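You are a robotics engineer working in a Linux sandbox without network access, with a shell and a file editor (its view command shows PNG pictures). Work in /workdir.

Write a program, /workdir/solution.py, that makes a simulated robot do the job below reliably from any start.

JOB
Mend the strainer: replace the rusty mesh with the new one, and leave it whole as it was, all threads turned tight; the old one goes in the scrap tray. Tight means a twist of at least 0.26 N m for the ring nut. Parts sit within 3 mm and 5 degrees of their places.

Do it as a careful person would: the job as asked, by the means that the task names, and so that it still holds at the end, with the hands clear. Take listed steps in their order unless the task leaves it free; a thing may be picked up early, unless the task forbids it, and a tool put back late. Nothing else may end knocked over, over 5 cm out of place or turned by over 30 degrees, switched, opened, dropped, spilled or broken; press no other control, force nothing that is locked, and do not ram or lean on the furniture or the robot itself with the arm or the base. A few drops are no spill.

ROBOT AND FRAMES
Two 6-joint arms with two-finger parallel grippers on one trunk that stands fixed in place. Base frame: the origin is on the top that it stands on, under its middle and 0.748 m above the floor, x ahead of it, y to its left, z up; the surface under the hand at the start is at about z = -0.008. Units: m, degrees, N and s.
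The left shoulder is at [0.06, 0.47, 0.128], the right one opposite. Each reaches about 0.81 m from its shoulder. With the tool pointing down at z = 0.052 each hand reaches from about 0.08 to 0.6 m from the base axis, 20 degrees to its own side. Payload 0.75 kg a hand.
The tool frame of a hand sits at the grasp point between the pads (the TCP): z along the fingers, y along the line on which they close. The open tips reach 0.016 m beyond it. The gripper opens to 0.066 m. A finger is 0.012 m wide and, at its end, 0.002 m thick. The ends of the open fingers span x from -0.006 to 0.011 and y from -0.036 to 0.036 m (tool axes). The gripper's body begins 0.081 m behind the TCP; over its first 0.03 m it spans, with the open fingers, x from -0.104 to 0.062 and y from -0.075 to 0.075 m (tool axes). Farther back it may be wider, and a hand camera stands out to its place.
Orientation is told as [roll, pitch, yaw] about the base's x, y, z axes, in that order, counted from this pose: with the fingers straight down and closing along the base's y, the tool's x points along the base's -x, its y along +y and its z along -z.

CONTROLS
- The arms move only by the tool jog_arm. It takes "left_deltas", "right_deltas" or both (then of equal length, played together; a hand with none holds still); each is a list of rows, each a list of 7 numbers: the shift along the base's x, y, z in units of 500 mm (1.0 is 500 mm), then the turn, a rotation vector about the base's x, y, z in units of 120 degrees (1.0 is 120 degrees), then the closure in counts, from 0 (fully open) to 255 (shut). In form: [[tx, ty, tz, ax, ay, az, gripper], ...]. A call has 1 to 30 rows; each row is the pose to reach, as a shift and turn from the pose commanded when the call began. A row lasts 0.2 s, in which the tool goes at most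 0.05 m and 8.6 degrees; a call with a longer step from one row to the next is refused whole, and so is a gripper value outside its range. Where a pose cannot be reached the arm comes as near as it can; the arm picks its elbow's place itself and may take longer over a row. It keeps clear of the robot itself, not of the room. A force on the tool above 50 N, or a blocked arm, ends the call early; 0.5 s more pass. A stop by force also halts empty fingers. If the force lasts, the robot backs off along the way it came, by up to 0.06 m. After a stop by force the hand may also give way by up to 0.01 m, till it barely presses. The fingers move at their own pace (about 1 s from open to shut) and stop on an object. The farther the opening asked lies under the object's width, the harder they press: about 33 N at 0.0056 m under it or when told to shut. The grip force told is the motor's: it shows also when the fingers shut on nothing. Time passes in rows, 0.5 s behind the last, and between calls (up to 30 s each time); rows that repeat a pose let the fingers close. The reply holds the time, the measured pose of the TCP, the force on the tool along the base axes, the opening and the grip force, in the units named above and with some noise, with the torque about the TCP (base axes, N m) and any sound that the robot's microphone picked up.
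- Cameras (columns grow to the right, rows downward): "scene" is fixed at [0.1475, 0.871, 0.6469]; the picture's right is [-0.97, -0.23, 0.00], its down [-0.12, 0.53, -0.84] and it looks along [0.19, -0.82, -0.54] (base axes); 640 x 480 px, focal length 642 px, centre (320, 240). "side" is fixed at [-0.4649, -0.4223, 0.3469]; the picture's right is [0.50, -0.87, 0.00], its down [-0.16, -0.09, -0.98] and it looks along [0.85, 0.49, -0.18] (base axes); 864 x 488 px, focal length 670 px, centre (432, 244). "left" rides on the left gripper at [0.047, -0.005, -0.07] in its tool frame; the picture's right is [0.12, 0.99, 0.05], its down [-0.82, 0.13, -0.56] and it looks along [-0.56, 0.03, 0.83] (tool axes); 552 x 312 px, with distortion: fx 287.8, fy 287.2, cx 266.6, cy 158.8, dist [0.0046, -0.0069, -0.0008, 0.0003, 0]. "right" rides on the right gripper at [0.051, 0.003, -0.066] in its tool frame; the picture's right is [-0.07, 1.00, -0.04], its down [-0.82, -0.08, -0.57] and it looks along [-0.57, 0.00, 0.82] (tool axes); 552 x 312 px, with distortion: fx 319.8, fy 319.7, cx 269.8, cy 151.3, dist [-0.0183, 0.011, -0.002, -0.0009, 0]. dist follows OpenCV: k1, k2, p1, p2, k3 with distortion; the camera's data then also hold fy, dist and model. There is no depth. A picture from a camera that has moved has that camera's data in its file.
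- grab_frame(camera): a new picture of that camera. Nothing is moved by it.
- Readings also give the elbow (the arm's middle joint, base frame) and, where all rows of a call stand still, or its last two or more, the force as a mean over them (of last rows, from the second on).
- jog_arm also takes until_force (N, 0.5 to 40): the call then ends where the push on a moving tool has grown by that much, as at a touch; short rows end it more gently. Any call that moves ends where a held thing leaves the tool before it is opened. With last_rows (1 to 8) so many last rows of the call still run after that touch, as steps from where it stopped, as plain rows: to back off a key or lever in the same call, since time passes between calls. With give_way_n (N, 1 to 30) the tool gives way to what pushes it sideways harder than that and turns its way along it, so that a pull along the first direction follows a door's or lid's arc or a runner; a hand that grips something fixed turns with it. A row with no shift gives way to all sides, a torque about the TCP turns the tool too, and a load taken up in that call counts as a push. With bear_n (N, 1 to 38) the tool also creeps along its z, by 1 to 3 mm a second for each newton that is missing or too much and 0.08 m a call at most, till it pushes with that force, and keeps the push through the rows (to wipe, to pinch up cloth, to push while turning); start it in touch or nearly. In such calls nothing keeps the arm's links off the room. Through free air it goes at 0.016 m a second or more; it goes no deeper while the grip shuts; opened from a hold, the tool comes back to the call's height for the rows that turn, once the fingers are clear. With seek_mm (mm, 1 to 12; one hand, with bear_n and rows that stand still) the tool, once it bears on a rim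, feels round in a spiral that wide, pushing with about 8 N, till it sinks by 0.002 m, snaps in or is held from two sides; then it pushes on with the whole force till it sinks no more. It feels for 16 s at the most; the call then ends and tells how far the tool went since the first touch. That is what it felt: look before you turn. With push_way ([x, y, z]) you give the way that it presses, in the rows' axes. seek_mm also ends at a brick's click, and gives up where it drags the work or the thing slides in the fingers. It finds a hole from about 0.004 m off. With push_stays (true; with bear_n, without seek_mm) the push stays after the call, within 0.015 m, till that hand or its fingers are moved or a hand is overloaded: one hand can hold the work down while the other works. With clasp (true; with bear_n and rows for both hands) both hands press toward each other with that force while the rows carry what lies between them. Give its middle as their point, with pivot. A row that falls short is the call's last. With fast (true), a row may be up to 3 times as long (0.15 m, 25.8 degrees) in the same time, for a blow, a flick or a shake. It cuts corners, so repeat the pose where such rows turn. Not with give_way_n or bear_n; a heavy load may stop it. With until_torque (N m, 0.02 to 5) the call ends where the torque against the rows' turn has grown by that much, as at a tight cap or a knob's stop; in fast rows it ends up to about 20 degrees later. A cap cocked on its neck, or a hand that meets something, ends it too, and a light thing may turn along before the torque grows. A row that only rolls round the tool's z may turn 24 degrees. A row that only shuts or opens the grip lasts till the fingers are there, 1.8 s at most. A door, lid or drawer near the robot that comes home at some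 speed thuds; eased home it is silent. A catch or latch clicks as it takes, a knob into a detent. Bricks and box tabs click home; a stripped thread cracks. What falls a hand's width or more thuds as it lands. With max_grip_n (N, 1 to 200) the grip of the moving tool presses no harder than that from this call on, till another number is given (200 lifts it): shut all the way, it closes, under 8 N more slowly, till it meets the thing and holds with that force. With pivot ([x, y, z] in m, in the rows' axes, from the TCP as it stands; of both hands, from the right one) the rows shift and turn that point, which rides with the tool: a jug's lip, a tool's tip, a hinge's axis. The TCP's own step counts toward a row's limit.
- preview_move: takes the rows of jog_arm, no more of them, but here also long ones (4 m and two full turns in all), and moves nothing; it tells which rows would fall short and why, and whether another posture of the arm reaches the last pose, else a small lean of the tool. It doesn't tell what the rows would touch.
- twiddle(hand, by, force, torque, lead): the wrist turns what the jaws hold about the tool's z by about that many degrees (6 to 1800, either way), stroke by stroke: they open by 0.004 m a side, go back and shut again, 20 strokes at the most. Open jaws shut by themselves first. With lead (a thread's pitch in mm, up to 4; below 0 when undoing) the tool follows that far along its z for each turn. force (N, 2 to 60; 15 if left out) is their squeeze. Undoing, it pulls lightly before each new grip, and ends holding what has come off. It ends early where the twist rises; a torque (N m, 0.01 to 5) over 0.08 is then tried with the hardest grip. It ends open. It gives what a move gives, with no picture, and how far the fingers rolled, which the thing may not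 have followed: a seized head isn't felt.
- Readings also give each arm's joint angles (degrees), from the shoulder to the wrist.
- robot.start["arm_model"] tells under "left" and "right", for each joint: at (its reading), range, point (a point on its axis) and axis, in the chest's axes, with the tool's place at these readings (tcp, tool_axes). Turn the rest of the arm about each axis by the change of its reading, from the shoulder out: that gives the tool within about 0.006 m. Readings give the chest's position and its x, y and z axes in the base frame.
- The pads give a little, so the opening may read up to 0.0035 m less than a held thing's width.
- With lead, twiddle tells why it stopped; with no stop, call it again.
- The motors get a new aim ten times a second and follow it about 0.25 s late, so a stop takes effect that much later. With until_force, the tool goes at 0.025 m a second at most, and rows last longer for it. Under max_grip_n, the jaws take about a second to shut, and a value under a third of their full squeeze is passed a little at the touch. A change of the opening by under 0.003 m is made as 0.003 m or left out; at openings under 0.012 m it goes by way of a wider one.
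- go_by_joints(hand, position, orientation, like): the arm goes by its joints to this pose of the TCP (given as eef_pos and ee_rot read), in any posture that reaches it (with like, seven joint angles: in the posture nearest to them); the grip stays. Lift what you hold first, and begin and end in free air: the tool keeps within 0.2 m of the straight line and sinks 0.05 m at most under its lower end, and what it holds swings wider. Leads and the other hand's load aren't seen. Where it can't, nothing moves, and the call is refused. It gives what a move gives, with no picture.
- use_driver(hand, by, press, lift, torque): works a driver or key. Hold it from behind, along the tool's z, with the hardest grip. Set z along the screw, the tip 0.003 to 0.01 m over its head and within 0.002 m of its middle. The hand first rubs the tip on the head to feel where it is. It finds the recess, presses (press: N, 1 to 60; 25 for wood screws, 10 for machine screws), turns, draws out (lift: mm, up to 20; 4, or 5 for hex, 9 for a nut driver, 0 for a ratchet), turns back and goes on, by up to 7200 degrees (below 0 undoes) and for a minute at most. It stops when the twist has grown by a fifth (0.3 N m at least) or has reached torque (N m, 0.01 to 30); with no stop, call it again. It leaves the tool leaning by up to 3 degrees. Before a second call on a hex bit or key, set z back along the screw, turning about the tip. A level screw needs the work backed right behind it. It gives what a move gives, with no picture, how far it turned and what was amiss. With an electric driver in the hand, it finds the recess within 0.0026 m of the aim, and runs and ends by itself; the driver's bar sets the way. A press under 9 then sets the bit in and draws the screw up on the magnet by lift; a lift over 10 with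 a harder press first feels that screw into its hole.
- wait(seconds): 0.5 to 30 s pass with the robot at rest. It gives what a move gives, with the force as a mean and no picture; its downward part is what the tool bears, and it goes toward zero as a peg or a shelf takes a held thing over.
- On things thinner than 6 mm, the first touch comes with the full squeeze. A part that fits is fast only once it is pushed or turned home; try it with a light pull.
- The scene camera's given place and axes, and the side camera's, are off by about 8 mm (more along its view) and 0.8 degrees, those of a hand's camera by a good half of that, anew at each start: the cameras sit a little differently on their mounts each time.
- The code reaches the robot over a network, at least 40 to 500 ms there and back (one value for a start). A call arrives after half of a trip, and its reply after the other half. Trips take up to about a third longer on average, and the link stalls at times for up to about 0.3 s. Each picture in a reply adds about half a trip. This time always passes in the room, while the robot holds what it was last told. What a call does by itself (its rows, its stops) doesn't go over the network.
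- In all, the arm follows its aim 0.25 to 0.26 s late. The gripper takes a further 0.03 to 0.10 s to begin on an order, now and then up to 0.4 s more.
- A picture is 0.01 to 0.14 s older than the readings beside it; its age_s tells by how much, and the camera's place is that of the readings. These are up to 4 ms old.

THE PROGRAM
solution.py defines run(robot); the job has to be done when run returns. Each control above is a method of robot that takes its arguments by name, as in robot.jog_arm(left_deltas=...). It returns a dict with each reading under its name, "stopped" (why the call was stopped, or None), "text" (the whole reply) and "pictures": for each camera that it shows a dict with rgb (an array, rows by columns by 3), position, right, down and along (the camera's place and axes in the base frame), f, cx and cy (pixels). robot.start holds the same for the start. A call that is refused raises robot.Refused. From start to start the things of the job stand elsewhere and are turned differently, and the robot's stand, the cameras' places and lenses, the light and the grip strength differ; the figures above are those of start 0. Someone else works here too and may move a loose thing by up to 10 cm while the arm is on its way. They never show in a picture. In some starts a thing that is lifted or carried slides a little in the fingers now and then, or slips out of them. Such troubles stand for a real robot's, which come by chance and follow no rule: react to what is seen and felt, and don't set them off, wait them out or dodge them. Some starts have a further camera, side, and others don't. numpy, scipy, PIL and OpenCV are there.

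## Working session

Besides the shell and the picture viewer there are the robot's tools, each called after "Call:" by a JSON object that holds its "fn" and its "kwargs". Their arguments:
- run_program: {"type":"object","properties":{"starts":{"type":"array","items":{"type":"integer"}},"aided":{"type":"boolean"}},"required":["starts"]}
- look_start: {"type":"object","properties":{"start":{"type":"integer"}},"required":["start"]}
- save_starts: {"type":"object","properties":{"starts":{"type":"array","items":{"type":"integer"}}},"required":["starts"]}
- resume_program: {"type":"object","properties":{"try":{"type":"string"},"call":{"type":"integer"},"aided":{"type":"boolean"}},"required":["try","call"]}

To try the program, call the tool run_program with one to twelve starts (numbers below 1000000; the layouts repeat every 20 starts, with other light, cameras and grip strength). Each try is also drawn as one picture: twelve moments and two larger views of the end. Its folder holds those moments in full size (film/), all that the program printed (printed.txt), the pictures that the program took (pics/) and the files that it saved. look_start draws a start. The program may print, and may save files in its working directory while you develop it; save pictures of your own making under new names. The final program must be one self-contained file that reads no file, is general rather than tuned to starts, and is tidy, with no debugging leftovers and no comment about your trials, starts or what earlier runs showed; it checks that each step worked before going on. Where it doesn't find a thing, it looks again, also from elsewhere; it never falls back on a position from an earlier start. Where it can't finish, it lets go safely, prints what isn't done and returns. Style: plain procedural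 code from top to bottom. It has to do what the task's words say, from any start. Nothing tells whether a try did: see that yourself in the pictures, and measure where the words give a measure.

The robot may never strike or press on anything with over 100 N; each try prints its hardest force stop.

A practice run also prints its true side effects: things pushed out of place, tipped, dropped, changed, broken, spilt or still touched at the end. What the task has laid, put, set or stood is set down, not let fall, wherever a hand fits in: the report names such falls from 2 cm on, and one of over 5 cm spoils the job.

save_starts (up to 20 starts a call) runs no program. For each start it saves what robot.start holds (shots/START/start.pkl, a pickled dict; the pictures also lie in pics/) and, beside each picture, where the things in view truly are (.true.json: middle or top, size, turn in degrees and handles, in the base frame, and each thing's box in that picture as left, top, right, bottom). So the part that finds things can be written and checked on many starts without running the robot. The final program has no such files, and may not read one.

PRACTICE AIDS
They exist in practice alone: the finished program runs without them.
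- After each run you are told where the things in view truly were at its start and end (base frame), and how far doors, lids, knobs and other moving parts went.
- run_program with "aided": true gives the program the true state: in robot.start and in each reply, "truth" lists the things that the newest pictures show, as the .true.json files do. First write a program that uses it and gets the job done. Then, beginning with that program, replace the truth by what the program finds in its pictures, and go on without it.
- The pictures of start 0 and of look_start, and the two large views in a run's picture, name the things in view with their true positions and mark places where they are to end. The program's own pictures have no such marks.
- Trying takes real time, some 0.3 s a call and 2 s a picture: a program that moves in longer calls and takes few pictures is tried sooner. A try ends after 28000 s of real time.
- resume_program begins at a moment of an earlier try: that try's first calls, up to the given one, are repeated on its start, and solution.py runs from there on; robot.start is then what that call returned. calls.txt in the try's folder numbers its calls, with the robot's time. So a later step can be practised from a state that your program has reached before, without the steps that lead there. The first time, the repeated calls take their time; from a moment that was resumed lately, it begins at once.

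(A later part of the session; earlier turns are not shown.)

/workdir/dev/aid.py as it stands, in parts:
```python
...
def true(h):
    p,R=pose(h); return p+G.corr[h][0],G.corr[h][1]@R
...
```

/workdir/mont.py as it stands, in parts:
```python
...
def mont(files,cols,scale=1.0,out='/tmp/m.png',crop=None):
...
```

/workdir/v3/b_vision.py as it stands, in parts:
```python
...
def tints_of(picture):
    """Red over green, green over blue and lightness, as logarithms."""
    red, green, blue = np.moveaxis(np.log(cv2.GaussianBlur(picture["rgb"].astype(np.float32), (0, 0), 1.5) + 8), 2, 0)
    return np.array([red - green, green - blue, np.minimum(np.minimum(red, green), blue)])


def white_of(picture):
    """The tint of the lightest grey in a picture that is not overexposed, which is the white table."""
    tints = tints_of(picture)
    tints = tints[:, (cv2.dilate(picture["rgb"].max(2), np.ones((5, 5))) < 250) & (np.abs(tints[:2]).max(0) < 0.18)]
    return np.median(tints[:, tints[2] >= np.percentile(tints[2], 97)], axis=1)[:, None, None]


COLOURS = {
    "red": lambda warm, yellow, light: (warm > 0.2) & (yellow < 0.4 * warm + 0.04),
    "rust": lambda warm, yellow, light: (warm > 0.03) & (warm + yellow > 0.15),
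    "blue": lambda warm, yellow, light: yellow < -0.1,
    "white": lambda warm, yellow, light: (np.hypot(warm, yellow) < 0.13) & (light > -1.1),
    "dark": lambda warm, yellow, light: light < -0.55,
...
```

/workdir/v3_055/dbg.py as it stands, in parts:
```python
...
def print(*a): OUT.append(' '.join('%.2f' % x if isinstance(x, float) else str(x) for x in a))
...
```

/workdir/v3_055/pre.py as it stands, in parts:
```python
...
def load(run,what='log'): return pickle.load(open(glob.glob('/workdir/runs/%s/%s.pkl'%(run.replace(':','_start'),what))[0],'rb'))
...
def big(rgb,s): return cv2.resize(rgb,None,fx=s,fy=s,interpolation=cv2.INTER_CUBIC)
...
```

Call:
{"fn": "run_program", "kwargs": {"starts": [401,402,403,404,405,406,407,408,409,410,411,412]}}

```text
start 401: the program ran to its end; ended at 865 s after 775 calls; force stops 0; side effects: none; picture: runs/055_start401/film.png
truly, at the start (base frame, m): new mesh middle [0.253, -0.095, 0.035], turned 156.0 degrees; swirl plug middle [0.211, 0.106, 0.112], turned -94.0 degrees; strainer bowl middle [0.211, 0.106, 0.105], turned -94.0 degrees; ring nut middle [0.211, 0.106, 0.064], turned -94.0 degrees; drain knob middle [0.211, 0.106, 0.149], turned -94.0 degrees; rusty mesh middle [0.211, 0.106, 0.081], turned -94.0 degrees; scrap top [0.361, -0.063, 0.012], turned 101.0 degrees; strainer leaflet middle [0.529, 0.331, 0.132], turned -85.0 degrees; scrap tray middle [0.361, -0.063, 0.019], turned 101.0 degrees; strainer head middle [0.211, 0.106, 0.038], turned -94.0 degrees; strainer board middle [0.282, 0.099, 0.004], turned -79.0 degrees; teal t-shirt middle [0.598, -0.015, 0.032], its own corners (two of the hem, then the upper outer ends) [[0.674, 0.005, 0.001], [0.605, -0.017, 0.001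], [0.53, 0.072, 0.001], [0.667, -0.08, 0.001]], the middle of its top edge [0.511, -0.009, 0.005], 20% lying open
truly, at the end (base frame, m): new mesh middle [0.211, 0.11, 0.081], turned -167.0 degrees; swirl plug middle [0.211, 0.11, 0.112], turned -94.0 degrees; strainer bowl middle [0.211, 0.111, 0.105], turned -94.0 degrees; ring nut middle [0.211, 0.111, 0.064], turned -32.0 degrees; drain knob middle [0.211, 0.111, 0.149], turned -94.0 degrees; rusty mesh middle [0.36, -0.051, 0.039], turned 147.0 degrees; scrap top [0.361, -0.063, 0.012], turned 101.0 degrees; strainer head middle [0.211, 0.111, 0.038], turned -94.0 degrees; strainer board middle [0.282, 0.1, 0.004], turned -79.0 degrees; strainer leaflet middle [0.529, 0.331, 0.132], turned -85.0 degrees; scrap tray middle [0.361, -0.063, 0.019], turned 101.0 degrees

start 402: the program ran to its end; ended at 877 s after 681 calls; force stops 0; side effects: none; picture: runs/055_start402/film.png
truly, at the start (base frame, m): new mesh middle [0.145, 0.042, 0.03], turned 1.0 degrees; swirl plug middle [0.199, -0.047, 0.106], turned -109.0 degrees; strainer bowl middle [0.199, -0.047, 0.1], turned -109.0 degrees; ring nut middle [0.199, -0.047, 0.059], turned -109.0 degrees; drain knob middle [0.199, -0.047, 0.143], turned -109.0 degrees; rusty mesh middle [0.199, -0.047, 0.076], turned -109.0 degrees; scrap top [0.24, -0.184, 0.006], turned 173.0 degrees; scrap tray middle [0.24, -0.184, 0.013], turned 173.0 degrees; strainer head middle [0.199, -0.047, 0.032], turned -109.0 degrees; strainer board middle [0.263, -0.032, -0.002], turned -100.0 degrees; teal t-shirt middle [0.516, -0.253, 0.026], its own corners (two of the hem, then the upper outer ends) [[0.595, -0.262, -0.004], [0.522,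 -0.258, -0.004], [0.484, -0.148, -0.005], [0.556, -0.338, -0.005]], the middle of its top edge [0.437, -0.216, -0.001], 20% lying open; strainer leaflet middle [0.582, 0.11, 0.127], turned -103.0 degrees; folded teal t-shirt middle [0.43, -0.526, 0.029], turned 81.0 degrees
truly, at the end (base frame, m): new mesh middle [0.187, -0.064, 0.076], turned -120.0 degrees; swirl plug middle [0.187, -0.064, 0.106], turned -107.0 degrees; strainer bowl middle [0.187, -0.064, 0.1], turned -138.0 degrees; ring nut middle [0.187, -0.064, 0.059], turned -52.0 degrees; drain knob middle [0.187, -0.064, 0.143], turned -138.0 degrees; rusty mesh middle [0.233, -0.177, 0.034], turned 107.0 degrees; scrap top [0.239, -0.186, 0.006], turned 173.0 degrees; scrap tray middle [0.239, -0.186, 0.013], turned 173.0 degrees; strainer head middle [0.187, -0.064, 0.032], turned -104.0 degrees; folded teal t-shirt middle [0.43, -0.526, 0.029], turned 81.0 degrees; folded teal t-shirt middle [0.43, -0.52, 0.008], turned 79.0 degrees; strainer board middle [0.263, -0.033, -0.002], turned -100.0 degrees; teal t-shirt middle [0.516, -0.253, 0.026], its own corners (two of the hem, then the upper outer ends) [[0.595, -0.262, -0.004], [0.522, -0.258, -0.004], [0.484, -0.148, -0.005], [0.556, -0.338, -0.005]], the middle of its top edge [0.437, -0.216, -0.001], 20% lying open; linen tray middle [0.431, -0.523, 0.0], turned 80.0 degrees

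start 403: the program ran to its end; ended at 929 s after 694 calls; force stops 0; side effects: none; picture: runs/055_start403/film.png
truly, at the start (base frame, m): new mesh middle [0.17, 0.067, 0.029], turned 51.0 degrees; swirl plug middle [0.259, 0.061, 0.105], turned -91.0 degrees; strainer bowl middle [0.259, 0.061, 0.099], turned -91.0 degrees; ring nut middle [0.259, 0.061, 0.057], turned -91.0 degrees; drain knob middle [0.259, 0.061, 0.142], turned -91.0 degrees; rusty mesh middle [0.259, 0.061, 0.075], turned -91.0 degrees; scrap top [0.374, -0.094, 0.005], turned -16.0 degrees; scrap tray middle [0.374, -0.094, 0.012], turned -16.0 degrees; strainer head middle [0.259, 0.061, 0.031], turned -91.0 degrees; strainer board middle [0.316, 0.061, -0.003], turned -85.0 degrees; teal t-shirt middle [0.617, -0.088, 0.025], its own corners (two of the hem, then the upper outer ends) [[0.696, -0.076, -0.006], [0.625, -0.091, -0.006], [0.56, 0.006, -0.006], [0.679, -0.16, -0.006]], the middle of its top edge [0.532, -0.072, -0.002], 20% lying open; strainer leaflet middle [0.59, 0.322, 0.126], turned -78.0 degrees
truly, at the end (base frame, m): new mesh middle [0.257, 0.072, 0.075], turned 99.0 degrees; swirl plug middle [0.257, 0.071, 0.105], turned -92.0 degrees; strainer bowl middle [0.257, 0.072, 0.099], turned -93.0 degrees; ring nut middle [0.257, 0.072, 0.057], turned -37.0 degrees; drain knob middle [0.257, 0.072, 0.142], turned -93.0 degrees; rusty mesh middle [0.371, -0.09, 0.033], turned 128.0 degrees; scrap top [0.374, -0.093, 0.005], turned -16.0 degrees; strainer head middle [0.257, 0.072, 0.031], turned -92.0 degrees; scrap tray middle [0.374, -0.093, 0.012], turned -16.0 degrees; strainer board middle [0.316, 0.062, -0.003], turned -85.0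 degrees; strainer leaflet middle [0.59, 0.322, 0.126], turned -78.0 degrees

start 404: the program ran to its end; ended at 864 s after 655 calls; force stops 0; side effects: none; picture: runs/055_start404/film.png
truly, at the start (base frame, m): new mesh middle [0.171, -0.18, 0.028], turned -144.0 degrees; swirl plug middle [0.239, 0.008, 0.104], turned -105.0 degrees; strainer bowl middle [0.239, 0.008, 0.098], turned -105.0 degrees; ring nut middle [0.239, 0.008, 0.057], turned -105.0 degrees; drain knob middle [0.239, 0.008, 0.141], turned -105.0 degrees; rusty mesh middle [0.239, 0.008, 0.074], turned -105.0 degrees; scrap top [0.287, -0.153, 0.004], turned 2.0 degrees; scrap tray middle [0.287, -0.153, 0.011], turned 2.0 degrees; strainer head middle [0.239, 0.008, 0.03], turned -105.0 degrees; strainer board middle [0.302, 0.015, -0.004], turned -96.0 degrees; teal t-shirt middle [0.568, -0.19, 0.024], its own corners (two of the hem, then the upper outer ends) [[0.647, -0.194, -0.006], [0.575, -0.194, -0.007], [0.53, -0.087, -0.007], [0.614, -0.272, -0.007]], the middle of its top edge [0.487, -0.158, -0.003], 20% lying open; strainer leaflet middle [0.616, 0.18, 0.125], turned -93.0 degrees; folded teal t-shirt middle [0.501, -0.468, 0.027], turned 85.0 degrees
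truly, at the end (base frame, m): new mesh middle [0.252, 0.027, 0.074], turned 167.0 degrees; swirl plug middle [0.252, 0.026, 0.105], turned -86.0 degrees; strainer bowl middle [0.252, 0.027, 0.098], turned -85.0 degrees; ring nut middle [0.252, 0.027, 0.057], turned -50.0 degrees; drain knob middle [0.252, 0.027, 0.141], turned -85.0 degrees; rusty mesh middle [0.296, -0.155, 0.032], turned 139.0 degrees; scrap top [0.287, -0.152, 0.004], turned 2.0 degrees; scrap tray middle [0.287, -0.152, 0.011], turned 2.0 degrees; strainer head middle [0.252, 0.027, 0.03], turned -86.0 degrees; folded teal t-shirt middle [0.501, -0.468, 0.027], turned 85.0 degrees; folded teal t-shirt middle [0.5, -0.462, 0.006], turned 83.0 degrees; linen tray middle [0.501, -0.465, -0.002], turned 84.0 degrees; strainer board middle [0.302, 0.015, -0.004], turned -96.0 degrees; teal t-shirt middle [0.568, -0.19, 0.024], its own corners (two of the hem, then the upper outer ends) [[0.647, -0.194, -0.006], [0.575, -0.194, -0.007], [0.53, -0.087, -0.007], [0.614, -0.272, -0.007]], the middle of its top edge [0.487, -0.158, -0.003], 20% lying open

start 405: the program ran to its end; ended at 1007 s after 709 calls; force stops 0; side effects: none; picture: runs/055_start405/film.png
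truly, at the start (base frame, m): new mesh middle [0.122, -0.185, 0.028], turned 155.0 degrees; swirl plug middle [0.2, 0.042, 0.105], turned -102.0 degrees; strainer bowl middle [0.2, 0.042, 0.098], turned -102.0 degrees; ring nut middle [0.2, 0.042, 0.057], turned -102.0 degrees; drain knob middle [0.2, 0.042, 0.142], turned -102.0 degrees; rusty mesh middle [0.2, 0.042, 0.074], turned -102.0 degrees; scrap top [0.28, -0.145, 0.005], turned 17.0 degrees; scrap tray middle [0.28, -0.145, 0.012], turned 17.0 degrees; strainer head middle [0.2, 0.042, 0.031], turned -102.0 degrees; strainer board middle [0.263, 0.028, -0.003], turned -102.0 degrees; teal t-shirt middle [0.506, -0.204, 0.025], its own corners (two of the hem, then the upper outer ends) [[0.585, -0.216, -0.006], [0.512, -0.209, -0.006], [0.479, -0.097, -0.006], [0.543, -0.291, -0.006]], the middle of its top edge [0.429, -0.163, -0.002], 20% lying open; strainer leaflet middle [0.584, 0.165, 0.125], turned -106.0 degrees; folded teal t-shirt middle [0.41, -0.473, 0.028], turned 78.0 degrees; folded teal t-shirt middle [0.409, -0.468, 0.007], turned 77.0 degrees; linen tray middle [0.41, -0.47, -0.001], turned 78.0 degrees
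truly, at the end (base frame, m): new mesh middle [0.193, 0.053, 0.074], turned 54.0 degrees; swirl plug middle [0.193, 0.053, 0.105], turned -111.0 degrees; strainer bowl middle [0.193, 0.053, 0.098], turned -96.0 degrees; ring nut middle [0.193, 0.053, 0.057], turned -35.0 degrees; drain knob middle [0.193, 0.053, 0.142], turned -96.0 degrees; rusty mesh middle [0.28, -0.133, 0.032], turned 149.0 degrees; scrap top [0.279, -0.144, 0.005], turned 17.0 degrees; scrap tray middle [0.279, -0.144, 0.012], turned 17.0 degrees; folded teal t-shirt middle [0.41, -0.473, 0.028], turned 78.0 degrees; folded teal t-shirt middle [0.409, -0.468, 0.007], turned 77.0 degrees; linen tray middle [0.41, -0.47, -0.001], turned 78.0 degrees; strainer head middle [0.193, 0.053, 0.031], turned -111.0 degrees; teal t-shirt middle [0.506, -0.204, 0.025], its own corners (two of the hem, then the upper outer ends) [[0.585, -0.216, -0.006], [0.512, -0.209, -0.006], [0.479, -0.097, -0.006], [0.543, -0.291, -0.006]], the middle of its top edge [0.429, -0.163, -0.002], 20% lying open; strainer board middle [0.263, 0.029, -0.003], turned -102.0 degrees; strainer leaflet middle [0.584, 0.165, 0.125], turned -106.0 degrees

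start 406: the program ran to its end; ended at 1112 s after 869 calls; force stops 0; side effects: none; picture: runs/055_start406/film.png
truly, at the start (base frame, m): new mesh middle [0.178, -0.024, 0.031], turned -104.0 degrees; swirl plug middle [0.236, 0.073, 0.107], turned -76.0 degrees; strainer bowl middle [0.236, 0.073, 0.101], turned -76.0 degrees; ring nut middle [0.236, 0.073, 0.06], turned -76.0 degrees; drain knob middle [0.236, 0.073, 0.145], turned -76.0 degrees; rusty mesh middle [0.236, 0.073, 0.077], turned -76.0 degrees; scrap top [0.267, -0.151, 0.007], turned 50.0 degrees; scrap tray middle [0.267, -0.151, 0.014], turned 50.0 degrees; strainer head middle [0.236, 0.073, 0.033], turned -76.0 degrees; strainer board middle [0.292, 0.062, -0.001], turned -90.0 degrees; strainer leaflet middle [0.592, 0.289, 0.128], turned -93.0 degrees; teal t-shirt middle [0.58, -0.11, 0.027], its own corners (two of the hem, then the upper outer ends) [[0.659, -0.105, -0.003], [0.587, -0.114, -0.003], [0.53, -0.012, -0.004], [0.636, -0.186, -0.004]], the middle of its top edge [0.496, -0.088, 0.0], 20% lying open
truly, at the end (base frame, m): new mesh middle [0.177, -0.021, 0.031], turned -104.0 degrees; swirl plug middle [0.231, 0.086, 0.107], turned -76.0 degrees; strainer bowl middle [0.231, 0.086, 0.101], turned -76.0 degrees; ring nut middle [0.231, 0.086, 0.066], turned -110.0 degrees; drain knob middle [0.231, 0.086, 0.145], turned -76.0 degrees; rusty mesh middle [0.231, 0.086, 0.077], turned -76.0 degrees; scrap top [0.266, -0.148, 0.007], turned 50.0 degrees; scrap tray middle [0.266, -0.148, 0.014], turned 50.0 degrees; strainer head middle [0.231, 0.086, 0.033], turned -76.0 degrees; strainer board middle [0.291, 0.064, -0.001], turned -90.0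 degrees; folded teal t-shirt middle [0.546, -0.394, 0.03], turned 91.0 degrees; folded teal t-shirt middle [0.544, -0.389, 0.009], turned 90.0 degrees; strainer leaflet middle [0.592, 0.289, 0.128], turned -93.0 degrees; linen tray middle [0.546, -0.391, 0.001], turned 90.0 degrees
Trouble: there is no room to put the bowl down.
Trouble: there is no room to put the bowl down.
Trouble: there is no room to put the bowl down.
Trouble: there is no room to put the bowl down.
Trouble: there is no room to put the bowl down.
Trouble: there is no room to put the bowl down.
Not done: open the strainer.
Not done: draw the plug.
Not done: take the old mesh out.
Not done: put the old mesh in the tray.
Not done: fit the new mesh.
Not done: fit the plug.
Not done: press the plug home.
Not done: fit the bowl.
Not done: tighten the ring nut.

start 407: the program ran to its end; ended at 1008 s after 738 calls; force stops 0; side effects: none; picture: runs/055_start407/film.png
truly, at the start (base frame, m): new mesh middle [0.131, -0.065, 0.033], turned -40.0 degrees; swirl plug middle [0.205, 0.088, 0.11], turned -102.0 degrees; strainer bowl middle [0.205, 0.088, 0.103], turned -102.0 degrees; ring nut middle [0.205, 0.088, 0.062], turned -102.0 degrees; drain knob middle [0.205, 0.088, 0.147], turned -102.0 degrees; rusty mesh middle [0.205, 0.088, 0.079], turned -102.0 degrees; scrap top [0.311, -0.107, 0.01], turned 92.0 degrees; strainer head middle [0.205, 0.088, 0.036], turned -102.0 degrees; strainer board middle [0.259, 0.076, 0.002], turned -91.0 degrees; strainer leaflet middle [0.534, 0.332, 0.13], turned -91.0 degrees; folded teal t-shirt middle [0.504, -0.385, 0.033], turned 90.0 degrees; folded teal t-shirt middle [0.503, -0.38, 0.012], turned 89.0 degrees; linen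 tray middle [0.504, -0.382, 0.004], turned 89.0 degrees; scrap tray middle [0.311, -0.107, 0.017], turned 92.0 degrees
truly, at the end (base frame, m): new mesh middle [0.195, 0.093, 0.079], turned -80.0 degrees; swirl plug middle [0.195, 0.093, 0.11], turned -123.0 degrees; strainer bowl middle [0.195, 0.093, 0.103], turned -112.0 degrees; ring nut middle [0.194, 0.093, 0.062], turned -76.0 degrees; drain knob middle [0.195, 0.093, 0.147], turned -112.0 degrees; rusty mesh middle [0.309, -0.105, 0.037], turned 147.0 degrees; scrap top [0.311, -0.106, 0.01], turned 92.0 degrees; strainer head middle [0.194, 0.093, 0.036], turned -110.0 degrees; scrap tray middle [0.311, -0.106, 0.017], turned 92.0 degrees; strainer board middle [0.258, 0.077, 0.002], turned -91.0 degrees; strainer leaflet middle [0.534, 0.332, 0.13], turned -91.0 degrees; folded teal t-shirt middle [0.504, -0.385, 0.033], turned 90.0 degrees; folded teal t-shirt middle [0.503, -0.38, 0.012], turned 89.0 degrees; linen tray middle [0.504, -0.382, 0.004], turned 89.0 degrees

start 408: the program ran to its end; ended at 915 s after 760 calls; force stops 0; side effects: none; picture: runs/055_start408/film.png
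truly, at the start (base frame, m): new mesh middle [0.106, -0.172, 0.03], turned 66.0 degrees; swirl plug middle [0.171, -0.037, 0.107], turned -83.0 degrees; strainer bowl middle [0.171, -0.037, 0.1], turned -83.0 degrees; ring nut middle [0.171, -0.037, 0.059], turned -83.0 degrees; drain knob middle [0.171, -0.037, 0.144], turned -83.0 degrees; rusty mesh middle [0.171, -0.037, 0.076], turned -83.0 degrees; scrap top [0.24, -0.212, 0.007], turned -80.0 degrees; scrap tray middle [0.24, -0.212, 0.014], turned -80.0 degrees; strainer leaflet middle [0.511, 0.221, 0.127], turned -88.0 degrees; folded teal t-shirt middle [0.536, -0.446, 0.03], turned 97.0 degrees; folded teal t-shirt middle [0.534, -0.441, 0.009], turned 96.0 degrees; linen tray middle [0.536, -0.443, 0.001], turned 96.0 degrees; teal t-shirt middle [0.541, -0.16, 0.027], its own corners (two of the hem, then the upper outer ends) [[0.619, -0.147, -0.004], [0.548, -0.163, -0.004], [0.481, -0.068, -0.004], [0.604, -0.231, -0.004]], the middle of its top edge [0.455, -0.147, 0.0], 20% lying open; strainer head middle [0.171, -0.037, 0.033], turned -83.0 degrees
truly, at the end (base frame, m): new mesh middle [0.176, -0.053, 0.076], turned -15.0 degrees; swirl plug middle [0.176, -0.053, 0.107], turned -89.0 degrees; strainer bowl middle [0.176, -0.053, 0.1], turned -92.0 degrees; ring nut middle [0.176, -0.053, 0.059], turned -38.0 degrees; drain knob middle [0.176, -0.053, 0.144], turned -92.0 degrees; rusty mesh middle [0.233, -0.197, 0.034], turned 146.0 degrees; scrap top [0.24, -0.214, 0.007], turned -80.0 degrees; scrap tray middle [0.24, -0.214, 0.014], turned -80.0 degrees; strainer leaflet middle [0.511, 0.221, 0.127], turned -88.0 degrees; strainer head middle [0.176, -0.053, 0.033], turned -92.0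 degrees; strainer board middle [0.236, -0.021, -0.001], turned -83.0 degrees; folded teal t-shirt middle [0.536, -0.446, 0.03], turned 97.0 degrees; folded teal t-shirt middle [0.534, -0.441, 0.009], turned 96.0 degrees; linen tray middle [0.536, -0.443, 0.001], turned 96.0 degrees; teal t-shirt middle [0.541, -0.16, 0.027], its own corners (two of the hem, then the upper outer ends) [[0.619, -0.147, -0.004], [0.548, -0.163, -0.004], [0.481, -0.068, -0.004], [0.604, -0.231, -0.004]], the middle of its top edge [0.455, -0.147, 0.0], 20% lying open

start 409: the program ran to its end; ended at 957 s after 779 calls; force stops 0; side effects: none; picture: runs/055_start409/film.png
truly, at the start (base frame, m): new mesh middle [0.041, -0.104, 0.01], turned 78.0 degrees; swirl plug middle [0.21, 0.035, 0.11], turned -97.0 degrees; strainer bowl middle [0.21, 0.035, 0.103], turned -97.0 degrees; ring nut middle [0.21, 0.035, 0.062], turned -97.0 degrees; drain knob middle [0.21, 0.035, 0.147], turned -97.0 degrees; rusty mesh middle [0.21, 0.035, 0.079], turned -97.0 degrees; scrap top [0.235, -0.152, 0.01], turned 161.0 degrees; strainer head middle [0.21, 0.035, 0.036], turned -97.0 degrees; scrap tray middle [0.235, -0.152, 0.017], turned 161.0 degrees; strainer board middle [0.265, 0.021, 0.002], turned -103.0 degrees; teal t-shirt middle [0.505, -0.213, 0.03], its own corners (two of the hem, then the upper outer ends) [[0.583, -0.227, -0.001], [0.511, -0.218, -0.001], [0.479, -0.106, -0.001], [0.541, -0.301, -0.001]], the middle of its top edge [0.428, -0.172, 0.003], 20% lying open; strainer leaflet middle [0.582, 0.117, 0.13], turned -99.0 degrees; folded teal t-shirt middle [0.405, -0.482, 0.033], turned 78.0 degrees; folded teal t-shirt middle [0.405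, -0.476, 0.012], turned 76.0 degrees; linen tray middle [0.406, -0.479, 0.004], turned 77.0 degrees
truly, at the end (base frame, m): new mesh middle [0.206, 0.045, 0.079], turned -26.0 degrees; swirl plug middle [0.206, 0.045, 0.11], turned -120.0 degrees; strainer bowl middle [0.206, 0.045, 0.103], turned -100.0 degrees; ring nut middle [0.206, 0.045, 0.062], turned -41.0 degrees; drain knob middle [0.206, 0.045, 0.147], turned -100.0 degrees; rusty mesh middle [0.228, -0.143, 0.037], turned 152.0 degrees; scrap top [0.235, -0.151, 0.01], turned 161.0 degrees; scrap tray middle [0.235, -0.151, 0.017], turned 161.0 degrees; folded teal t-shirt middle [0.405, -0.482, 0.033], turned 78.0 degrees; folded teal t-shirt middle [0.405, -0.476, 0.012], turned 76.0 degrees; linen tray middle [0.406, -0.479, 0.004], turned 77.0 degrees; strainer head middle [0.206, 0.045, 0.036], turned -99.0 degrees; teal t-shirt middle [0.505, -0.213, 0.03], its own corners (two of the hem, then the upper outer ends) [[0.583, -0.227, -0.001], [0.511, -0.218, -0.001], [0.479, -0.106, -0.001], [0.541, -0.301, -0.001]], the middle of its top edge [0.428, -0.172, 0.003], 20% lying open; strainer board middle [0.265, 0.022, 0.002], turned -103.0 degrees

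start 410: the program ran to its end; ended at 901 s after 764 calls; force stops 0; side effects: none; picture: runs/055_start410/film.png
truly, at the start (base frame, m): new mesh middle [0.241, -0.088, 0.026], turned 146.0 degrees; swirl plug middle [0.22, 0.069, 0.102], turned -92.0 degrees; strainer bowl middle [0.22, 0.069, 0.096], turned -92.0 degrees; ring nut middle [0.22, 0.069, 0.054], turned -92.0 degrees; drain knob middle [0.22, 0.069, 0.139], turned -92.0 degrees; rusty mesh middle [0.22, 0.069, 0.072], turned -92.0 degrees; scrap top [0.351, -0.09, 0.002], turned -129.0 degrees; scrap tray middle [0.351, -0.09, 0.009], turned -129.0 degrees; strainer head middle [0.22, 0.069, 0.028], turned -92.0 degrees; strainer board middle [0.274, 0.079, -0.006], turned -82.0 degrees; strainer leaflet middle [0.512, 0.371, 0.123], turned -78.0 degrees; teal t-shirt middle [0.583, -0.054, 0.022], its own corners (two of the hem, then the upper outer ends) [[0.661, -0.038, -0.009], [0.59, -0.056, -0.009], [0.52, 0.037, -0.009], [0.648, -0.122, -0.009]], the middle of its top edge [0.496, -0.043, -0.005], 20% lying open
truly, at the end (base frame, m): new mesh middle [0.214, 0.079, 0.072], turned -151.0 degrees; swirl plug middle [0.214, 0.079, 0.102], turned -107.0 degrees; strainer bowl middle [0.215, 0.079, 0.096], turned -95.0 degrees; ring nut middle [0.214, 0.079, 0.054], turned -39.0 degrees; drain knob middle [0.215, 0.079, 0.139], turned -95.0 degrees; rusty mesh middle [0.352, -0.086, 0.03], turned 131.0 degrees; scrap top [0.35, -0.089, 0.002], turned -129.0 degrees; strainer head middle [0.214, 0.079, 0.028], turned -96.0 degrees; strainer leaflet middle [0.512, 0.371, 0.123], turned -78.0 degrees; strainer board middle [0.274, 0.08, -0.006], turned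 -82.0 degrees; scrap tray middle [0.35, -0.089, 0.009], turned -129.0 degrees; folded teal t-shirt middle [0.586, -0.34, 0.025], turned 99.0 degrees; folded teal t-shirt middle [0.584, -0.335, 0.004], turned 97.0 degrees

start 411: the program ran to its end; ended at 924 s after 772 calls; force stops 0; side effects: none; picture: runs/055_start411/film.png
truly, at the start (base frame, m): new mesh middle [0.111, -0.169, 0.03], turned 177.0 degrees; swirl plug middle [0.207, -0.016, 0.106], turned -88.0 degrees; strainer bowl middle [0.207, -0.016, 0.1], turned -88.0 degrees; ring nut middle [0.207, -0.016, 0.058], turned -88.0 degrees; drain knob middle [0.207, -0.016, 0.143], turned -88.0 degrees; rusty mesh middle [0.207, -0.016, 0.076], turned -88.0 degrees; scrap top [0.28, -0.202, 0.006], turned 89.0 degrees; scrap tray middle [0.28, -0.202, 0.013], turned 89.0 degrees; teal t-shirt middle [0.506, -0.245, 0.026], its own corners (two of the hem, then the upper outer ends) [[0.585, -0.256, -0.005], [0.512, -0.25, -0.005], [0.477, -0.139, -0.005], [0.545, -0.331, -0.005]], the middle of its top edge [0.428, -0.207, -0.001], 20% lying open; strainer head middle [0.207, -0.016, 0.032], turned -88.0 degrees; folded teal t-shirt middle [0.415, -0.517, 0.029], turned 80.0 degrees; strainer board middle [0.258, -0.019, -0.002], turned -101.0 degrees; folded teal t-shirt middle [0.415, -0.511, 0.008], turned 78.0 degrees; linen tray middle [0.416, -0.514, 0.0], turned 79.0 degrees
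truly, at the end (base frame, m): new mesh middle [0.207, -0.026, 0.076], turned 100.0 degrees; swirl plug middle [0.207, -0.026, 0.107], turned -89.0 degrees; strainer bowl middle [0.207, -0.026, 0.1], turned -83.0 degrees; ring nut middle [0.207, -0.026, 0.058], turned -23.0 degrees; drain knob middle [0.207, -0.026, 0.143], turned -76.0 degrees; rusty mesh middle [0.279, -0.202, 0.034], turned 142.0 degrees; scrap top [0.28, -0.204, 0.006], turned 89.0 degrees; scrap tray middle [0.28, -0.204, 0.013], turned 89.0 degrees; folded teal t-shirt middle [0.415, -0.517, 0.029], turned 80.0 degrees; folded teal t-shirt middle [0.415, -0.511, 0.008], turned 78.0 degrees; linen tray middle [0.416, -0.514, 0.0], turned 79.0 degrees; teal t-shirt middle [0.506, -0.245, 0.026], its own corners (two of the hem, then the upper outer ends) [[0.585, -0.256, -0.005], [0.512, -0.25, -0.005], [0.477, -0.139, -0.005], [0.545, -0.331, -0.005]], the middle of its top edge [0.428, -0.207, -0.001], 20% lying open; strainer head middle [0.207, -0.026, 0.032], turned -91.0 degrees; strainer board middle [0.258, -0.021, -0.002], turned -101.0 degrees

start 412: the program ran to its end; ended at 1036 s after 713 calls; force stops 0; side effects: none; picture: runs/055_start412/film.png
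truly, at the start (base frame, m): new mesh middle [0.009, -0.093, 0.009], turned -99.0 degrees; swirl plug middle [0.158, 0.03, 0.109], turned -101.0 degrees; strainer bowl middle [0.158, 0.03, 0.103], turned -101.0 degrees; ring nut middle [0.158, 0.03, 0.062], turned -101.0 degrees; drain knob middle [0.158, 0.03, 0.146], turned -101.0 degrees; rusty mesh middle [0.158, 0.03, 0.079], turned -101.0 degrees; scrap top [0.233, -0.163, 0.009], turned 79.0 degrees; scrap tray middle [0.233, -0.163, 0.016], turned 79.0 degrees; strainer head middle [0.158, 0.03, 0.035], turned -101.0 degrees; strainer board middle [0.222, 0.017, 0.001], turned -101.0 degrees; teal t-shirt middle [0.471, -0.208, 0.029], its own corners (two of the hem, then the upper outer ends) [[0.549, -0.218, -0.001], [0.477, -0.213, -0.002], [0.441, -0.102, -0.002], [0.51, -0.294, -0.002]], the middle of its top edge [0.392, -0.17, 0.002], 20% lying open; strainer leaflet middle [0.553, 0.122, 0.13], turned -101.0 degrees; folded teal t-shirt middle [0.381, -0.48, 0.032], turned 80.0 degrees; folded teal t-shirt middle [0.381, -0.474, 0.011], turned 78.0 degrees; linen tray middle [0.381, -0.477, 0.003], turned 79.0 degrees
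truly, at the end (base frame, m): new mesh middle [0.157, 0.037, 0.079], turned -11.0 degrees; swirl plug middle [0.157, 0.037, 0.109], turned -100.0 degrees; strainer bowl middle [0.157, 0.037, 0.103], turned -101.0 degrees; ring nut middle [0.157, 0.037, 0.062], turned -49.0 degrees; drain knob middle [0.157, 0.037, 0.146], turned -101.0 degrees; rusty mesh middle [0.23, -0.161, 0.037], turned 154.0 degrees; scrap top [0.233, -0.162, 0.009], turned 79.0 degrees; scrap tray middle [0.233, -0.162, 0.016], turned 79.0 degrees; folded teal t-shirt middle [0.381, -0.48, 0.032], turned 80.0 degrees; folded teal t-shirt middle [0.381, -0.474, 0.011], turned 78.0 degrees; linen tray middle [0.381, -0.477, 0.003], turned 79.0 degrees; teal t-shirt middle [0.471, -0.208, 0.029], its own corners (two of the hem, then the upper outer ends) [[0.549, -0.218, -0.001], [0.477, -0.213, -0.002], [0.441, -0.102, -0.002], [0.51, -0.294, -0.002]], the middle of its top edge [0.392, -0.17, 0.002], 20% lying open; strainer head middle [0.157, 0.037, 0.035], turned -101.0 degrees; strainer board middle [0.222, 0.018, 0.001], turned -101.0 degrees; strainer leaflet middle [0.553, 0.122, 0.13], turned -101.0 degrees
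```

```bash
cd /workdir; ls runs/055_start406 runs/055_start406/pics | head -20; ls runs/055_start406/pics | wc -l; ls runs/055_start406/pics | tail -12
```

```text
runs/055_start406:
calls.txt
film
film.png
pics
printed.txt
solution.py

runs/055_start406/pics:
000_left.json
000_left.png
000_right.json
000_right.png
000_scene.json
000_scene.png
000_side.json
000_side.png
004_left.json
004_left.png
006_left.json
264
900_left.json
900_left.png
902_left.json
902_left.png
917_left.json
917_left.png
919_left.json
919_left.png
921_left.json
921_left.png
924_left.json
924_left.png
```

Call:
{"fn": "save_starts", "kwargs": {"starts": [406]}}

```text
shots/406: start.pkl, pics/000_scene.true.json, pics/000_right.true.json, pics/000_left.true.json, pics/000_side.true.json
```

```bash
cd /workdir; python3 - <<'E'
exec(open('/workdir/v3/pre.py').read())
from PIL import Image
d='runs/055_start406/pics/'
def pic(n): return dict(rgb=np.array(Image.open(d+n).convert('RGB')))
w=white_of(pic('000_left.png')); print(w.ravel().round(3).tolist())
ims=[]
for n in ('000_left.png','917_left.png','921_left.png'):
    p=pic(n); t=tints_of(p)-w; m=COLOURS['board'](*t)
    g=(t[0]<-0.05); print(n,np.percentile(t[:,g],[10,50,90],axis=1).round(2).tolist())
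    im=p['rgb'].copy(); ims.append(big(im,.7)); im[m]=[255,0,255]; ims.append(big(im,.7))
mont(ims[::2]+ims[1::2],3)
E
```

```text
[-0.11500000208616257, 0.10000000149011612, 5.306000232696533]
000_left.png [[-0.57, -0.66, -1.79], [-0.08, 0.02, -0.27], [-0.05, 0.03, -0.12]]
917_left.png [[-0.51, -0.14, -1.4], [-0.07, 0.02, -0.31], [-0.05, 0.03, -0.02]]
921_left.png [[-0.45, -0.12, -0.85], [-0.06, 0.02, -0.13], [-0.05, 0.02, -0.05]]
```

View /tmp/m.png

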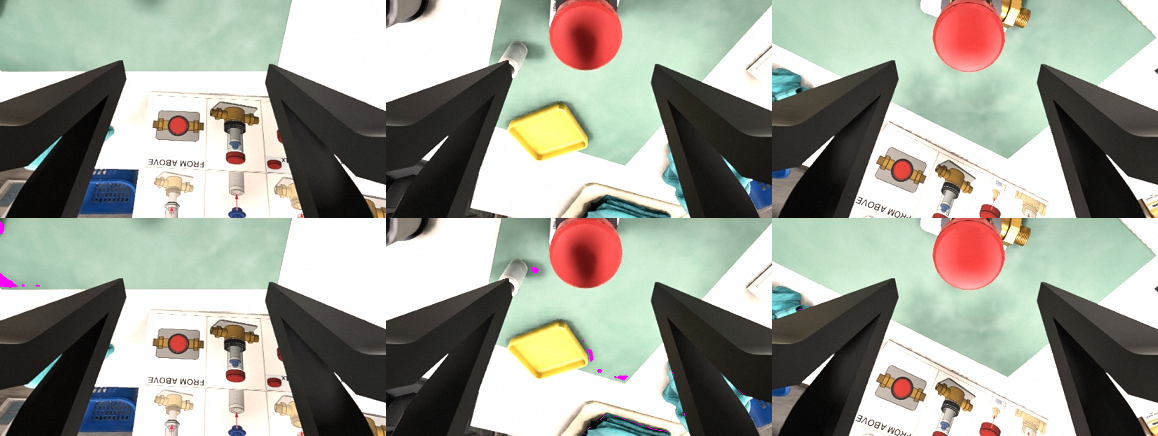

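Call:
{"fn": "save_starts", "kwargs": {"starts": [6000,6001,6002,6003,6004,6005,6006,6007,6008,6009,6010,6031,6012,6013,6014,6015,6016,6017,6018,6019]}}

```text
shots/6000: start.pkl, pics/000_scene.true.json, pics/000_right.true.json, pics/000_left.true.json, pics/000_side.true.json
shots/6001: start.pkl, pics/000_scene.true.json, pics/000_right.true.json, pics/000_left.true.json, pics/000_side.true.json
shots/6002: start.pkl, pics/000_scene.true.json, pics/000_right.true.json, pics/000_left.true.json, pics/000_side.true.json
shots/6003: start.pkl, pics/000_scene.true.json, pics/000_right.true.json, pics/000_left.true.json, pics/000_side.true.json
shots/6004: start.pkl, pics/000_scene.true.json, pics/000_right.true.json, pics/000_left.true.json, pics/000_side.true.json
shots/6005: start.pkl, pics/000_scene.true.json, pics/000_right.true.json, pics/000_left.true.json, pics/000_side.true.json
shots/6006: start.pkl, pics/000_scene.true.json, pics/000_right.true.json, pics/000_left.true.json, pics/000_side.true.json
shots/6007: start.pkl, pics/000_scene.true.json, pics/000_right.true.json, pics/000_left.true.json, pics/000_side.true.json
shots/6008: start.pkl, pics/000_scene.true.json, pics/000_right.true.json, pics/000_left.true.json, pics/000_side.true.json
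shots/6009: start.pkl, pics/000_scene.true.json, pics/000_right.true.json, pics/000_left.true.json, pics/000_side.true.json
shots/6010: start.pkl, pics/000_scene.true.json, pics/000_right.true.json, pics/000_left.true.json, pics/000_side.true.json
shots/6031: start.pkl, pics/000_scene.true.json, pics/000_right.true.json, pics/000_left.true.json, pics/000_side.true.json
shots/6012: start.pkl, pics/000_scene.true.json, pics/000_right.true.json, pics/000_left.true.json, pics/000_side.true.json
shots/6013: start.pkl, pics/000_scene.true.json, pics/000_right.true.json, pics/000_left.true.json, pics/000_side.true.json
shots/6014: start.pkl, pics/000_scene.true.json, pics/000_right.true.json, pics/000_left.true.json, pics/000_side.true.json
shots/6015: start.pkl, pics/000_scene.true.json, pics/000_right.true.json, pics/000_left.true.json, pics/000_side.true.json
shots/6016: start.pkl, pics/000_scene.true.json, pics/000_right.true.json, pics/000_left.true.json, pics/000_side.true.json
shots/6017: start.pkl, pics/000_scene.true.json, pics/000_right.true.json, pics/000_left.true.json, pics/000_side.true.json
shots/6018: start.pkl, pics/000_scene.true.json, pics/000_right.true.json, pics/000_left.true.json, pics/000_side.true.json
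shots/6019: start.pkl, pics/000_scene.true.json, pics/000_right.true.json, pics/000_left.true.json, pics/000_side.true.json
```

Call:
{"fn": "save_starts", "kwargs": {"starts": [6100,6101,6102,6103,6104,6105,6106,6107,6108,6109,6110,6111,6112,6113,6114,6115,6116,6117,6118,6119]}}

```text
shots/6100: start.pkl, pics/000_scene.true.json, pics/000_right.true.json, pics/000_left.true.json, pics/000_side.true.json
shots/6101: start.pkl, pics/000_scene.true.json, pics/000_right.true.json, pics/000_left.true.json, pics/000_side.true.json
shots/6102: start.pkl, pics/000_scene.true.json, pics/000_right.true.json, pics/000_left.true.json, pics/000_side.true.json
shots/6103: start.pkl, pics/000_scene.true.json, pics/000_right.true.json, pics/000_left.true.json, pics/000_side.true.json
shots/6104: start.pkl, pics/000_scene.true.json, pics/000_right.true.json, pics/000_left.true.json, pics/000_side.true.json
shots/6105: start.pkl, pics/000_scene.true.json, pics/000_right.true.json, pics/000_left.true.json, pics/000_side.true.json
shots/6106: start.pkl, pics/000_scene.true.json, pics/000_right.true.json, pics/000_left.true.json, pics/000_side.true.json
shots/6107: start.pkl, pics/000_scene.true.json, pics/000_right.true.json, pics/000_left.true.json, pics/000_side.true.json
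shots/6108: start.pkl, pics/000_scene.true.json, pics/000_right.true.json, pics/000_left.true.json, pics/000_side.true.json
shots/6109: start.pkl, pics/000_scene.true.json, pics/000_right.true.json, pics/000_left.true.json, pics/000_side.true.json
shots/6110: start.pkl, pics/000_scene.true.json, pics/000_right.true.json, pics/000_left.true.json, pics/000_side.true.json
shots/6111: start.pkl, pics/000_scene.true.json, pics/000_right.true.json, pics/000_left.true.json, pics/000_side.true.json
shots/6112: start.pkl, pics/000_scene.true.json, pics/000_right.true.json, pics/000_left.true.json, pics/000_side.true.json
shots/6113: start.pkl, pics/000_scene.true.json, pics/000_right.true.json, pics/000_left.true.json, pics/000_side.true.json
shots/6114: start.pkl, pics/000_scene.true.json, pics/000_right.true.json, pics/000_left.true.json, pics/000_side.true.json
shots/6115: start.pkl, pics/000_scene.true.json, pics/000_right.true.json, pics/000_left.true.json, pics/000_side.true.json
shots/6116: start.pkl, pics/000_scene.true.json, pics/000_right.true.json, pics/000_left.true.json, pics/000_side.true.json
shots/6117: start.pkl, pics/000_scene.true.json, pics/000_right.true.json, pics/000_left.true.json, pics/000_side.true.json
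shots/6118: start.pkl, pics/000_scene.true.json, pics/000_right.true.json, pics/000_left.true.json, pics/000_side.true.json
shots/6119: start.pkl, pics/000_scene.true.json, pics/000_right.true.json, pics/000_left.true.json, pics/000_side.true.json
```

Call:
{"fn": "save_starts", "kwargs": {"starts": [6200,6201,6202,6203,6204,6205,6206,6207,6208,6209,6210,6211,6212,6213,6214,6215,6216,6217,6218,6219]}}

```text
shots/6200: start.pkl, pics/000_scene.true.json, pics/000_right.true.json, pics/000_left.true.json, pics/000_side.true.json
shots/6201: start.pkl, pics/000_scene.true.json, pics/000_right.true.json, pics/000_left.true.json, pics/000_side.true.json
shots/6202: start.pkl, pics/000_scene.true.json, pics/000_right.true.json, pics/000_left.true.json, pics/000_side.true.json
shots/6203: start.pkl, pics/000_scene.true.json, pics/000_right.true.json, pics/000_left.true.json, pics/000_side.true.json
shots/6204: start.pkl, pics/000_scene.true.json, pics/000_right.true.json, pics/000_left.true.json, pics/000_side.true.json
shots/6205: start.pkl, pics/000_scene.true.json, pics/000_right.true.json, pics/000_left.true.json, pics/000_side.true.json
shots/6206: start.pkl, pics/000_scene.true.json, pics/000_right.true.json, pics/000_left.true.json, pics/000_side.true.json
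shots/6207: start.pkl, pics/000_scene.true.json, pics/000_right.true.json, pics/000_left.true.json, pics/000_side.true.json
shots/6208: start.pkl, pics/000_scene.true.json, pics/000_right.true.json, pics/000_left.true.json, pics/000_side.true.json
shots/6209: start.pkl, pics/000_scene.true.json, pics/000_right.true.json, pics/000_left.true.json, pics/000_side.true.json
shots/6210: start.pkl, pics/000_scene.true.json, pics/000_right.true.json, pics/000_left.true.json, pics/000_side.true.json
shots/6211: start.pkl, pics/000_scene.true.json, pics/000_right.true.json, pics/000_left.true.json, pics/000_side.true.json
shots/6212: start.pkl, pics/000_scene.true.json, pics/000_right.true.json, pics/000_left.true.json, pics/000_side.true.json
shots/6213: start.pkl, pics/000_scene.true.json, pics/000_right.true.json, pics/000_left.true.json, pics/000_side.true.json
shots/6214: start.pkl, pics/000_scene.true.json, pics/000_right.true.json, pics/000_left.true.json, pics/000_side.true.json
shots/6215: start.pkl, pics/000_scene.true.json, pics/000_right.true.json, pics/000_left.true.json, pics/000_side.true.json
shots/6216: start.pkl, pics/000_scene.true.json, pics/000_right.true.json, pics/000_left.true.json, pics/000_side.true.json
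shots/6217: start.pkl, pics/000_scene.true.json, pics/000_right.true.json, pics/000_left.true.json, pics/000_side.true.json
shots/6218: start.pkl, pics/000_scene.true.json, pics/000_right.true.json, pics/000_left.true.json, pics/000_side.true.json
shots/6219: start.pkl, pics/000_scene.true.json, pics/000_right.true.json, pics/000_left.true.json, pics/000_side.true.json
```

Call:
{"fn": "save_starts", "kwargs": {"starts": [6300,6301,6302,6303,6304,6305,6306,6307,6308,6309,6310,6311,6312,6313,6314,6315,6316,6317,6318,6319]}}

```text
shots/6300: start.pkl, pics/000_scene.true.json, pics/000_right.true.json, pics/000_left.true.json, pics/000_side.true.json
shots/6301: start.pkl, pics/000_scene.true.json, pics/000_right.true.json, pics/000_left.true.json, pics/000_side.true.json
shots/6302: start.pkl, pics/000_scene.true.json, pics/000_right.true.json, pics/000_left.true.json, pics/000_side.true.json
shots/6303: start.pkl, pics/000_scene.true.json, pics/000_right.true.json, pics/000_left.true.json, pics/000_side.true.json
shots/6304: start.pkl, pics/000_scene.true.json, pics/000_right.true.json, pics/000_left.true.json, pics/000_side.true.json
shots/6305: start.pkl, pics/000_scene.true.json, pics/000_right.true.json, pics/000_left.true.json, pics/000_side.true.json
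shots/6306: start.pkl, pics/000_scene.true.json, pics/000_right.true.json, pics/000_left.true.json, pics/000_side.true.json
shots/6307: start.pkl, pics/000_scene.true.json, pics/000_right.true.json, pics/000_left.true.json, pics/000_side.true.json
shots/6308: start.pkl, pics/000_scene.true.json, pics/000_right.true.json, pics/000_left.true.json, pics/000_side.true.json
shots/6309: start.pkl, pics/000_scene.true.json, pics/000_right.true.json, pics/000_left.true.json, pics/000_side.true.json
shots/6310: start.pkl, pics/000_scene.true.json, pics/000_right.true.json, pics/000_left.true.json, pics/000_side.true.json
shots/6311: start.pkl, pics/000_scene.true.json, pics/000_right.true.json, pics/000_left.true.json, pics/000_side.true.json
shots/6312: start.pkl, pics/000_scene.true.json, pics/000_right.true.json, pics/000_left.true.json, pics/000_side.true.json
shots/6313: start.pkl, pics/000_scene.true.json, pics/000_right.true.json, pics/000_left.true.json, pics/000_side.true.json
shots/6314: start.pkl, pics/000_scene.true.json, pics/000_right.true.json, pics/000_left.true.json, pics/000_side.true.json
shots/6315: start.pkl, pics/000_scene.true.json, pics/000_right.true.json, pics/000_left.true.json, pics/000_side.true.json
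shots/6316: start.pkl, pics/000_scene.true.json, pics/000_right.true.json, pics/000_left.true.json, pics/000_side.true.json
shots/6317: start.pkl, pics/000_scene.true.json, pics/000_right.true.json, pics/000_left.true.json, pics/000_side.true.json
shots/6318: start.pkl, pics/000_scene.true.json, pics/000_right.true.json, pics/000_left.true.json, pics/000_side.true.json
shots/6319: start.pkl, pics/000_scene.true.json, pics/000_right.true.json, pics/000_left.true.json, pics/000_side.true.json
```

Call:
{"fn": "save_starts", "kwargs": {"starts": [6400,6401,6402,6403,6404,6405,6406,6407,6408,6409,6410,6411,6412,6413,6414,6415,6416,6417,6418,6419]}}

```text
shots/6400: start.pkl, pics/000_scene.true.json, pics/000_right.true.json, pics/000_left.true.json, pics/000_side.true.json
shots/6401: start.pkl, pics/000_scene.true.json, pics/000_right.true.json, pics/000_left.true.json, pics/000_side.true.json
shots/6402: start.pkl, pics/000_scene.true.json, pics/000_right.true.json, pics/000_left.true.json, pics/000_side.true.json
shots/6403: start.pkl, pics/000_scene.true.json, pics/000_right.true.json, pics/000_left.true.json, pics/000_side.true.json
shots/6404: start.pkl, pics/000_scene.true.json, pics/000_right.true.json, pics/000_left.true.json, pics/000_side.true.json
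shots/6405: start.pkl, pics/000_scene.true.json, pics/000_right.true.json, pics/000_left.true.json, pics/000_side.true.json
shots/6406: start.pkl, pics/000_scene.true.json, pics/000_right.true.json, pics/000_left.true.json, pics/000_side.true.json
shots/6407: start.pkl, pics/000_scene.true.json, pics/000_right.true.json, pics/000_left.true.json, pics/000_side.true.json
shots/6408: start.pkl, pics/000_scene.true.json, pics/000_right.true.json, pics/000_left.true.json, pics/000_side.true.json
shots/6409: start.pkl, pics/000_scene.true.json, pics/000_right.true.json, pics/000_left.true.json, pics/000_side.true.json
shots/6410: start.pkl, pics/000_scene.true.json, pics/000_right.true.json, pics/000_left.true.json, pics/000_side.true.json
shots/6411: start.pkl, pics/000_scene.true.json, pics/000_right.true.json, pics/000_left.true.json, pics/000_side.true.json
shots/6412: start.pkl, pics/000_scene.true.json, pics/000_right.true.json, pics/000_left.true.json, pics/000_side.true.json
shots/6413: start.pkl, pics/000_scene.true.json, pics/000_right.true.json, pics/000_left.true.json, pics/000_side.true.json
shots/6414: start.pkl, pics/000_scene.true.json, pics/000_right.true.json, pics/000_left.true.json, pics/000_side.true.json
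shots/6415: start.pkl, pics/000_scene.true.json, pics/000_right.true.json, pics/000_left.true.json, pics/000_side.true.json
shots/6416: start.pkl, pics/000_scene.true.json, pics/000_right.true.json, pics/000_left.true.json, pics/000_side.true.json
shots/6417: start.pkl, pics/000_scene.true.json, pics/000_right.true.json, pics/000_left.true.json, pics/000_side.true.json
shots/6418: start.pkl, pics/000_scene.true.json, pics/000_right.true.json, pics/000_left.true.json, pics/000_side.true.json
shots/6419: start.pkl, pics/000_scene.true.json, pics/000_right.true.json, pics/000_left.true.json, pics/000_side.true.json
```

```bash
cd /workdir; python3 -c "
import json
for t in json.load(open('shots/406/pics/000_left.true.json')): print(t)" | cut -c1-330; cat cal.py
```

```text
time_s
things
exec(open('/workdir/v3/pre.py').read())
import time
rng=np.random.default_rng(1); done=set(); E=[]; X=[]
for f in sorted(glob.glob('runs/0[45]*/log.pkl'))[::-1]:
    n=int(f.split('start')[1].split('/')[0].split('_')[0])
    if n in done: continue
    L=pickle.load(open(f,'rb'))
    if not L or not L[0]['tag'].startswith('survey'): continue
    done.add(n)
    for h in HANDS:
        l=[l for l in L if l['hand']==h]
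        if not l: continue
        l=l[0]; v=restore(l); old=S.mount[h][0].copy(); told=S.told_mount[h]; pic=picture(l); t=time.time()
        calibrate(h,pic); t=time.time()-t; a=S.mount[h][0].copy(); X.append((a-told[0])@told[1])
        pic['position']=np.array(pic['position'])+read_pose(h)[1]@(a-told[0]+told[1]@(rng.uniform(-1,1,3)*[15,15,24]))/1000
        calibrate(h,pic); b=S.mount[h][0]; E.append((norm(a-old),norm(b-a)))
        if max(E[-1])>1.2: print(n,h,a-old,b-a,X[-1])
print(len(E),np.median(E,0),t,np.std(X,0),np.abs(X).max(0))
```

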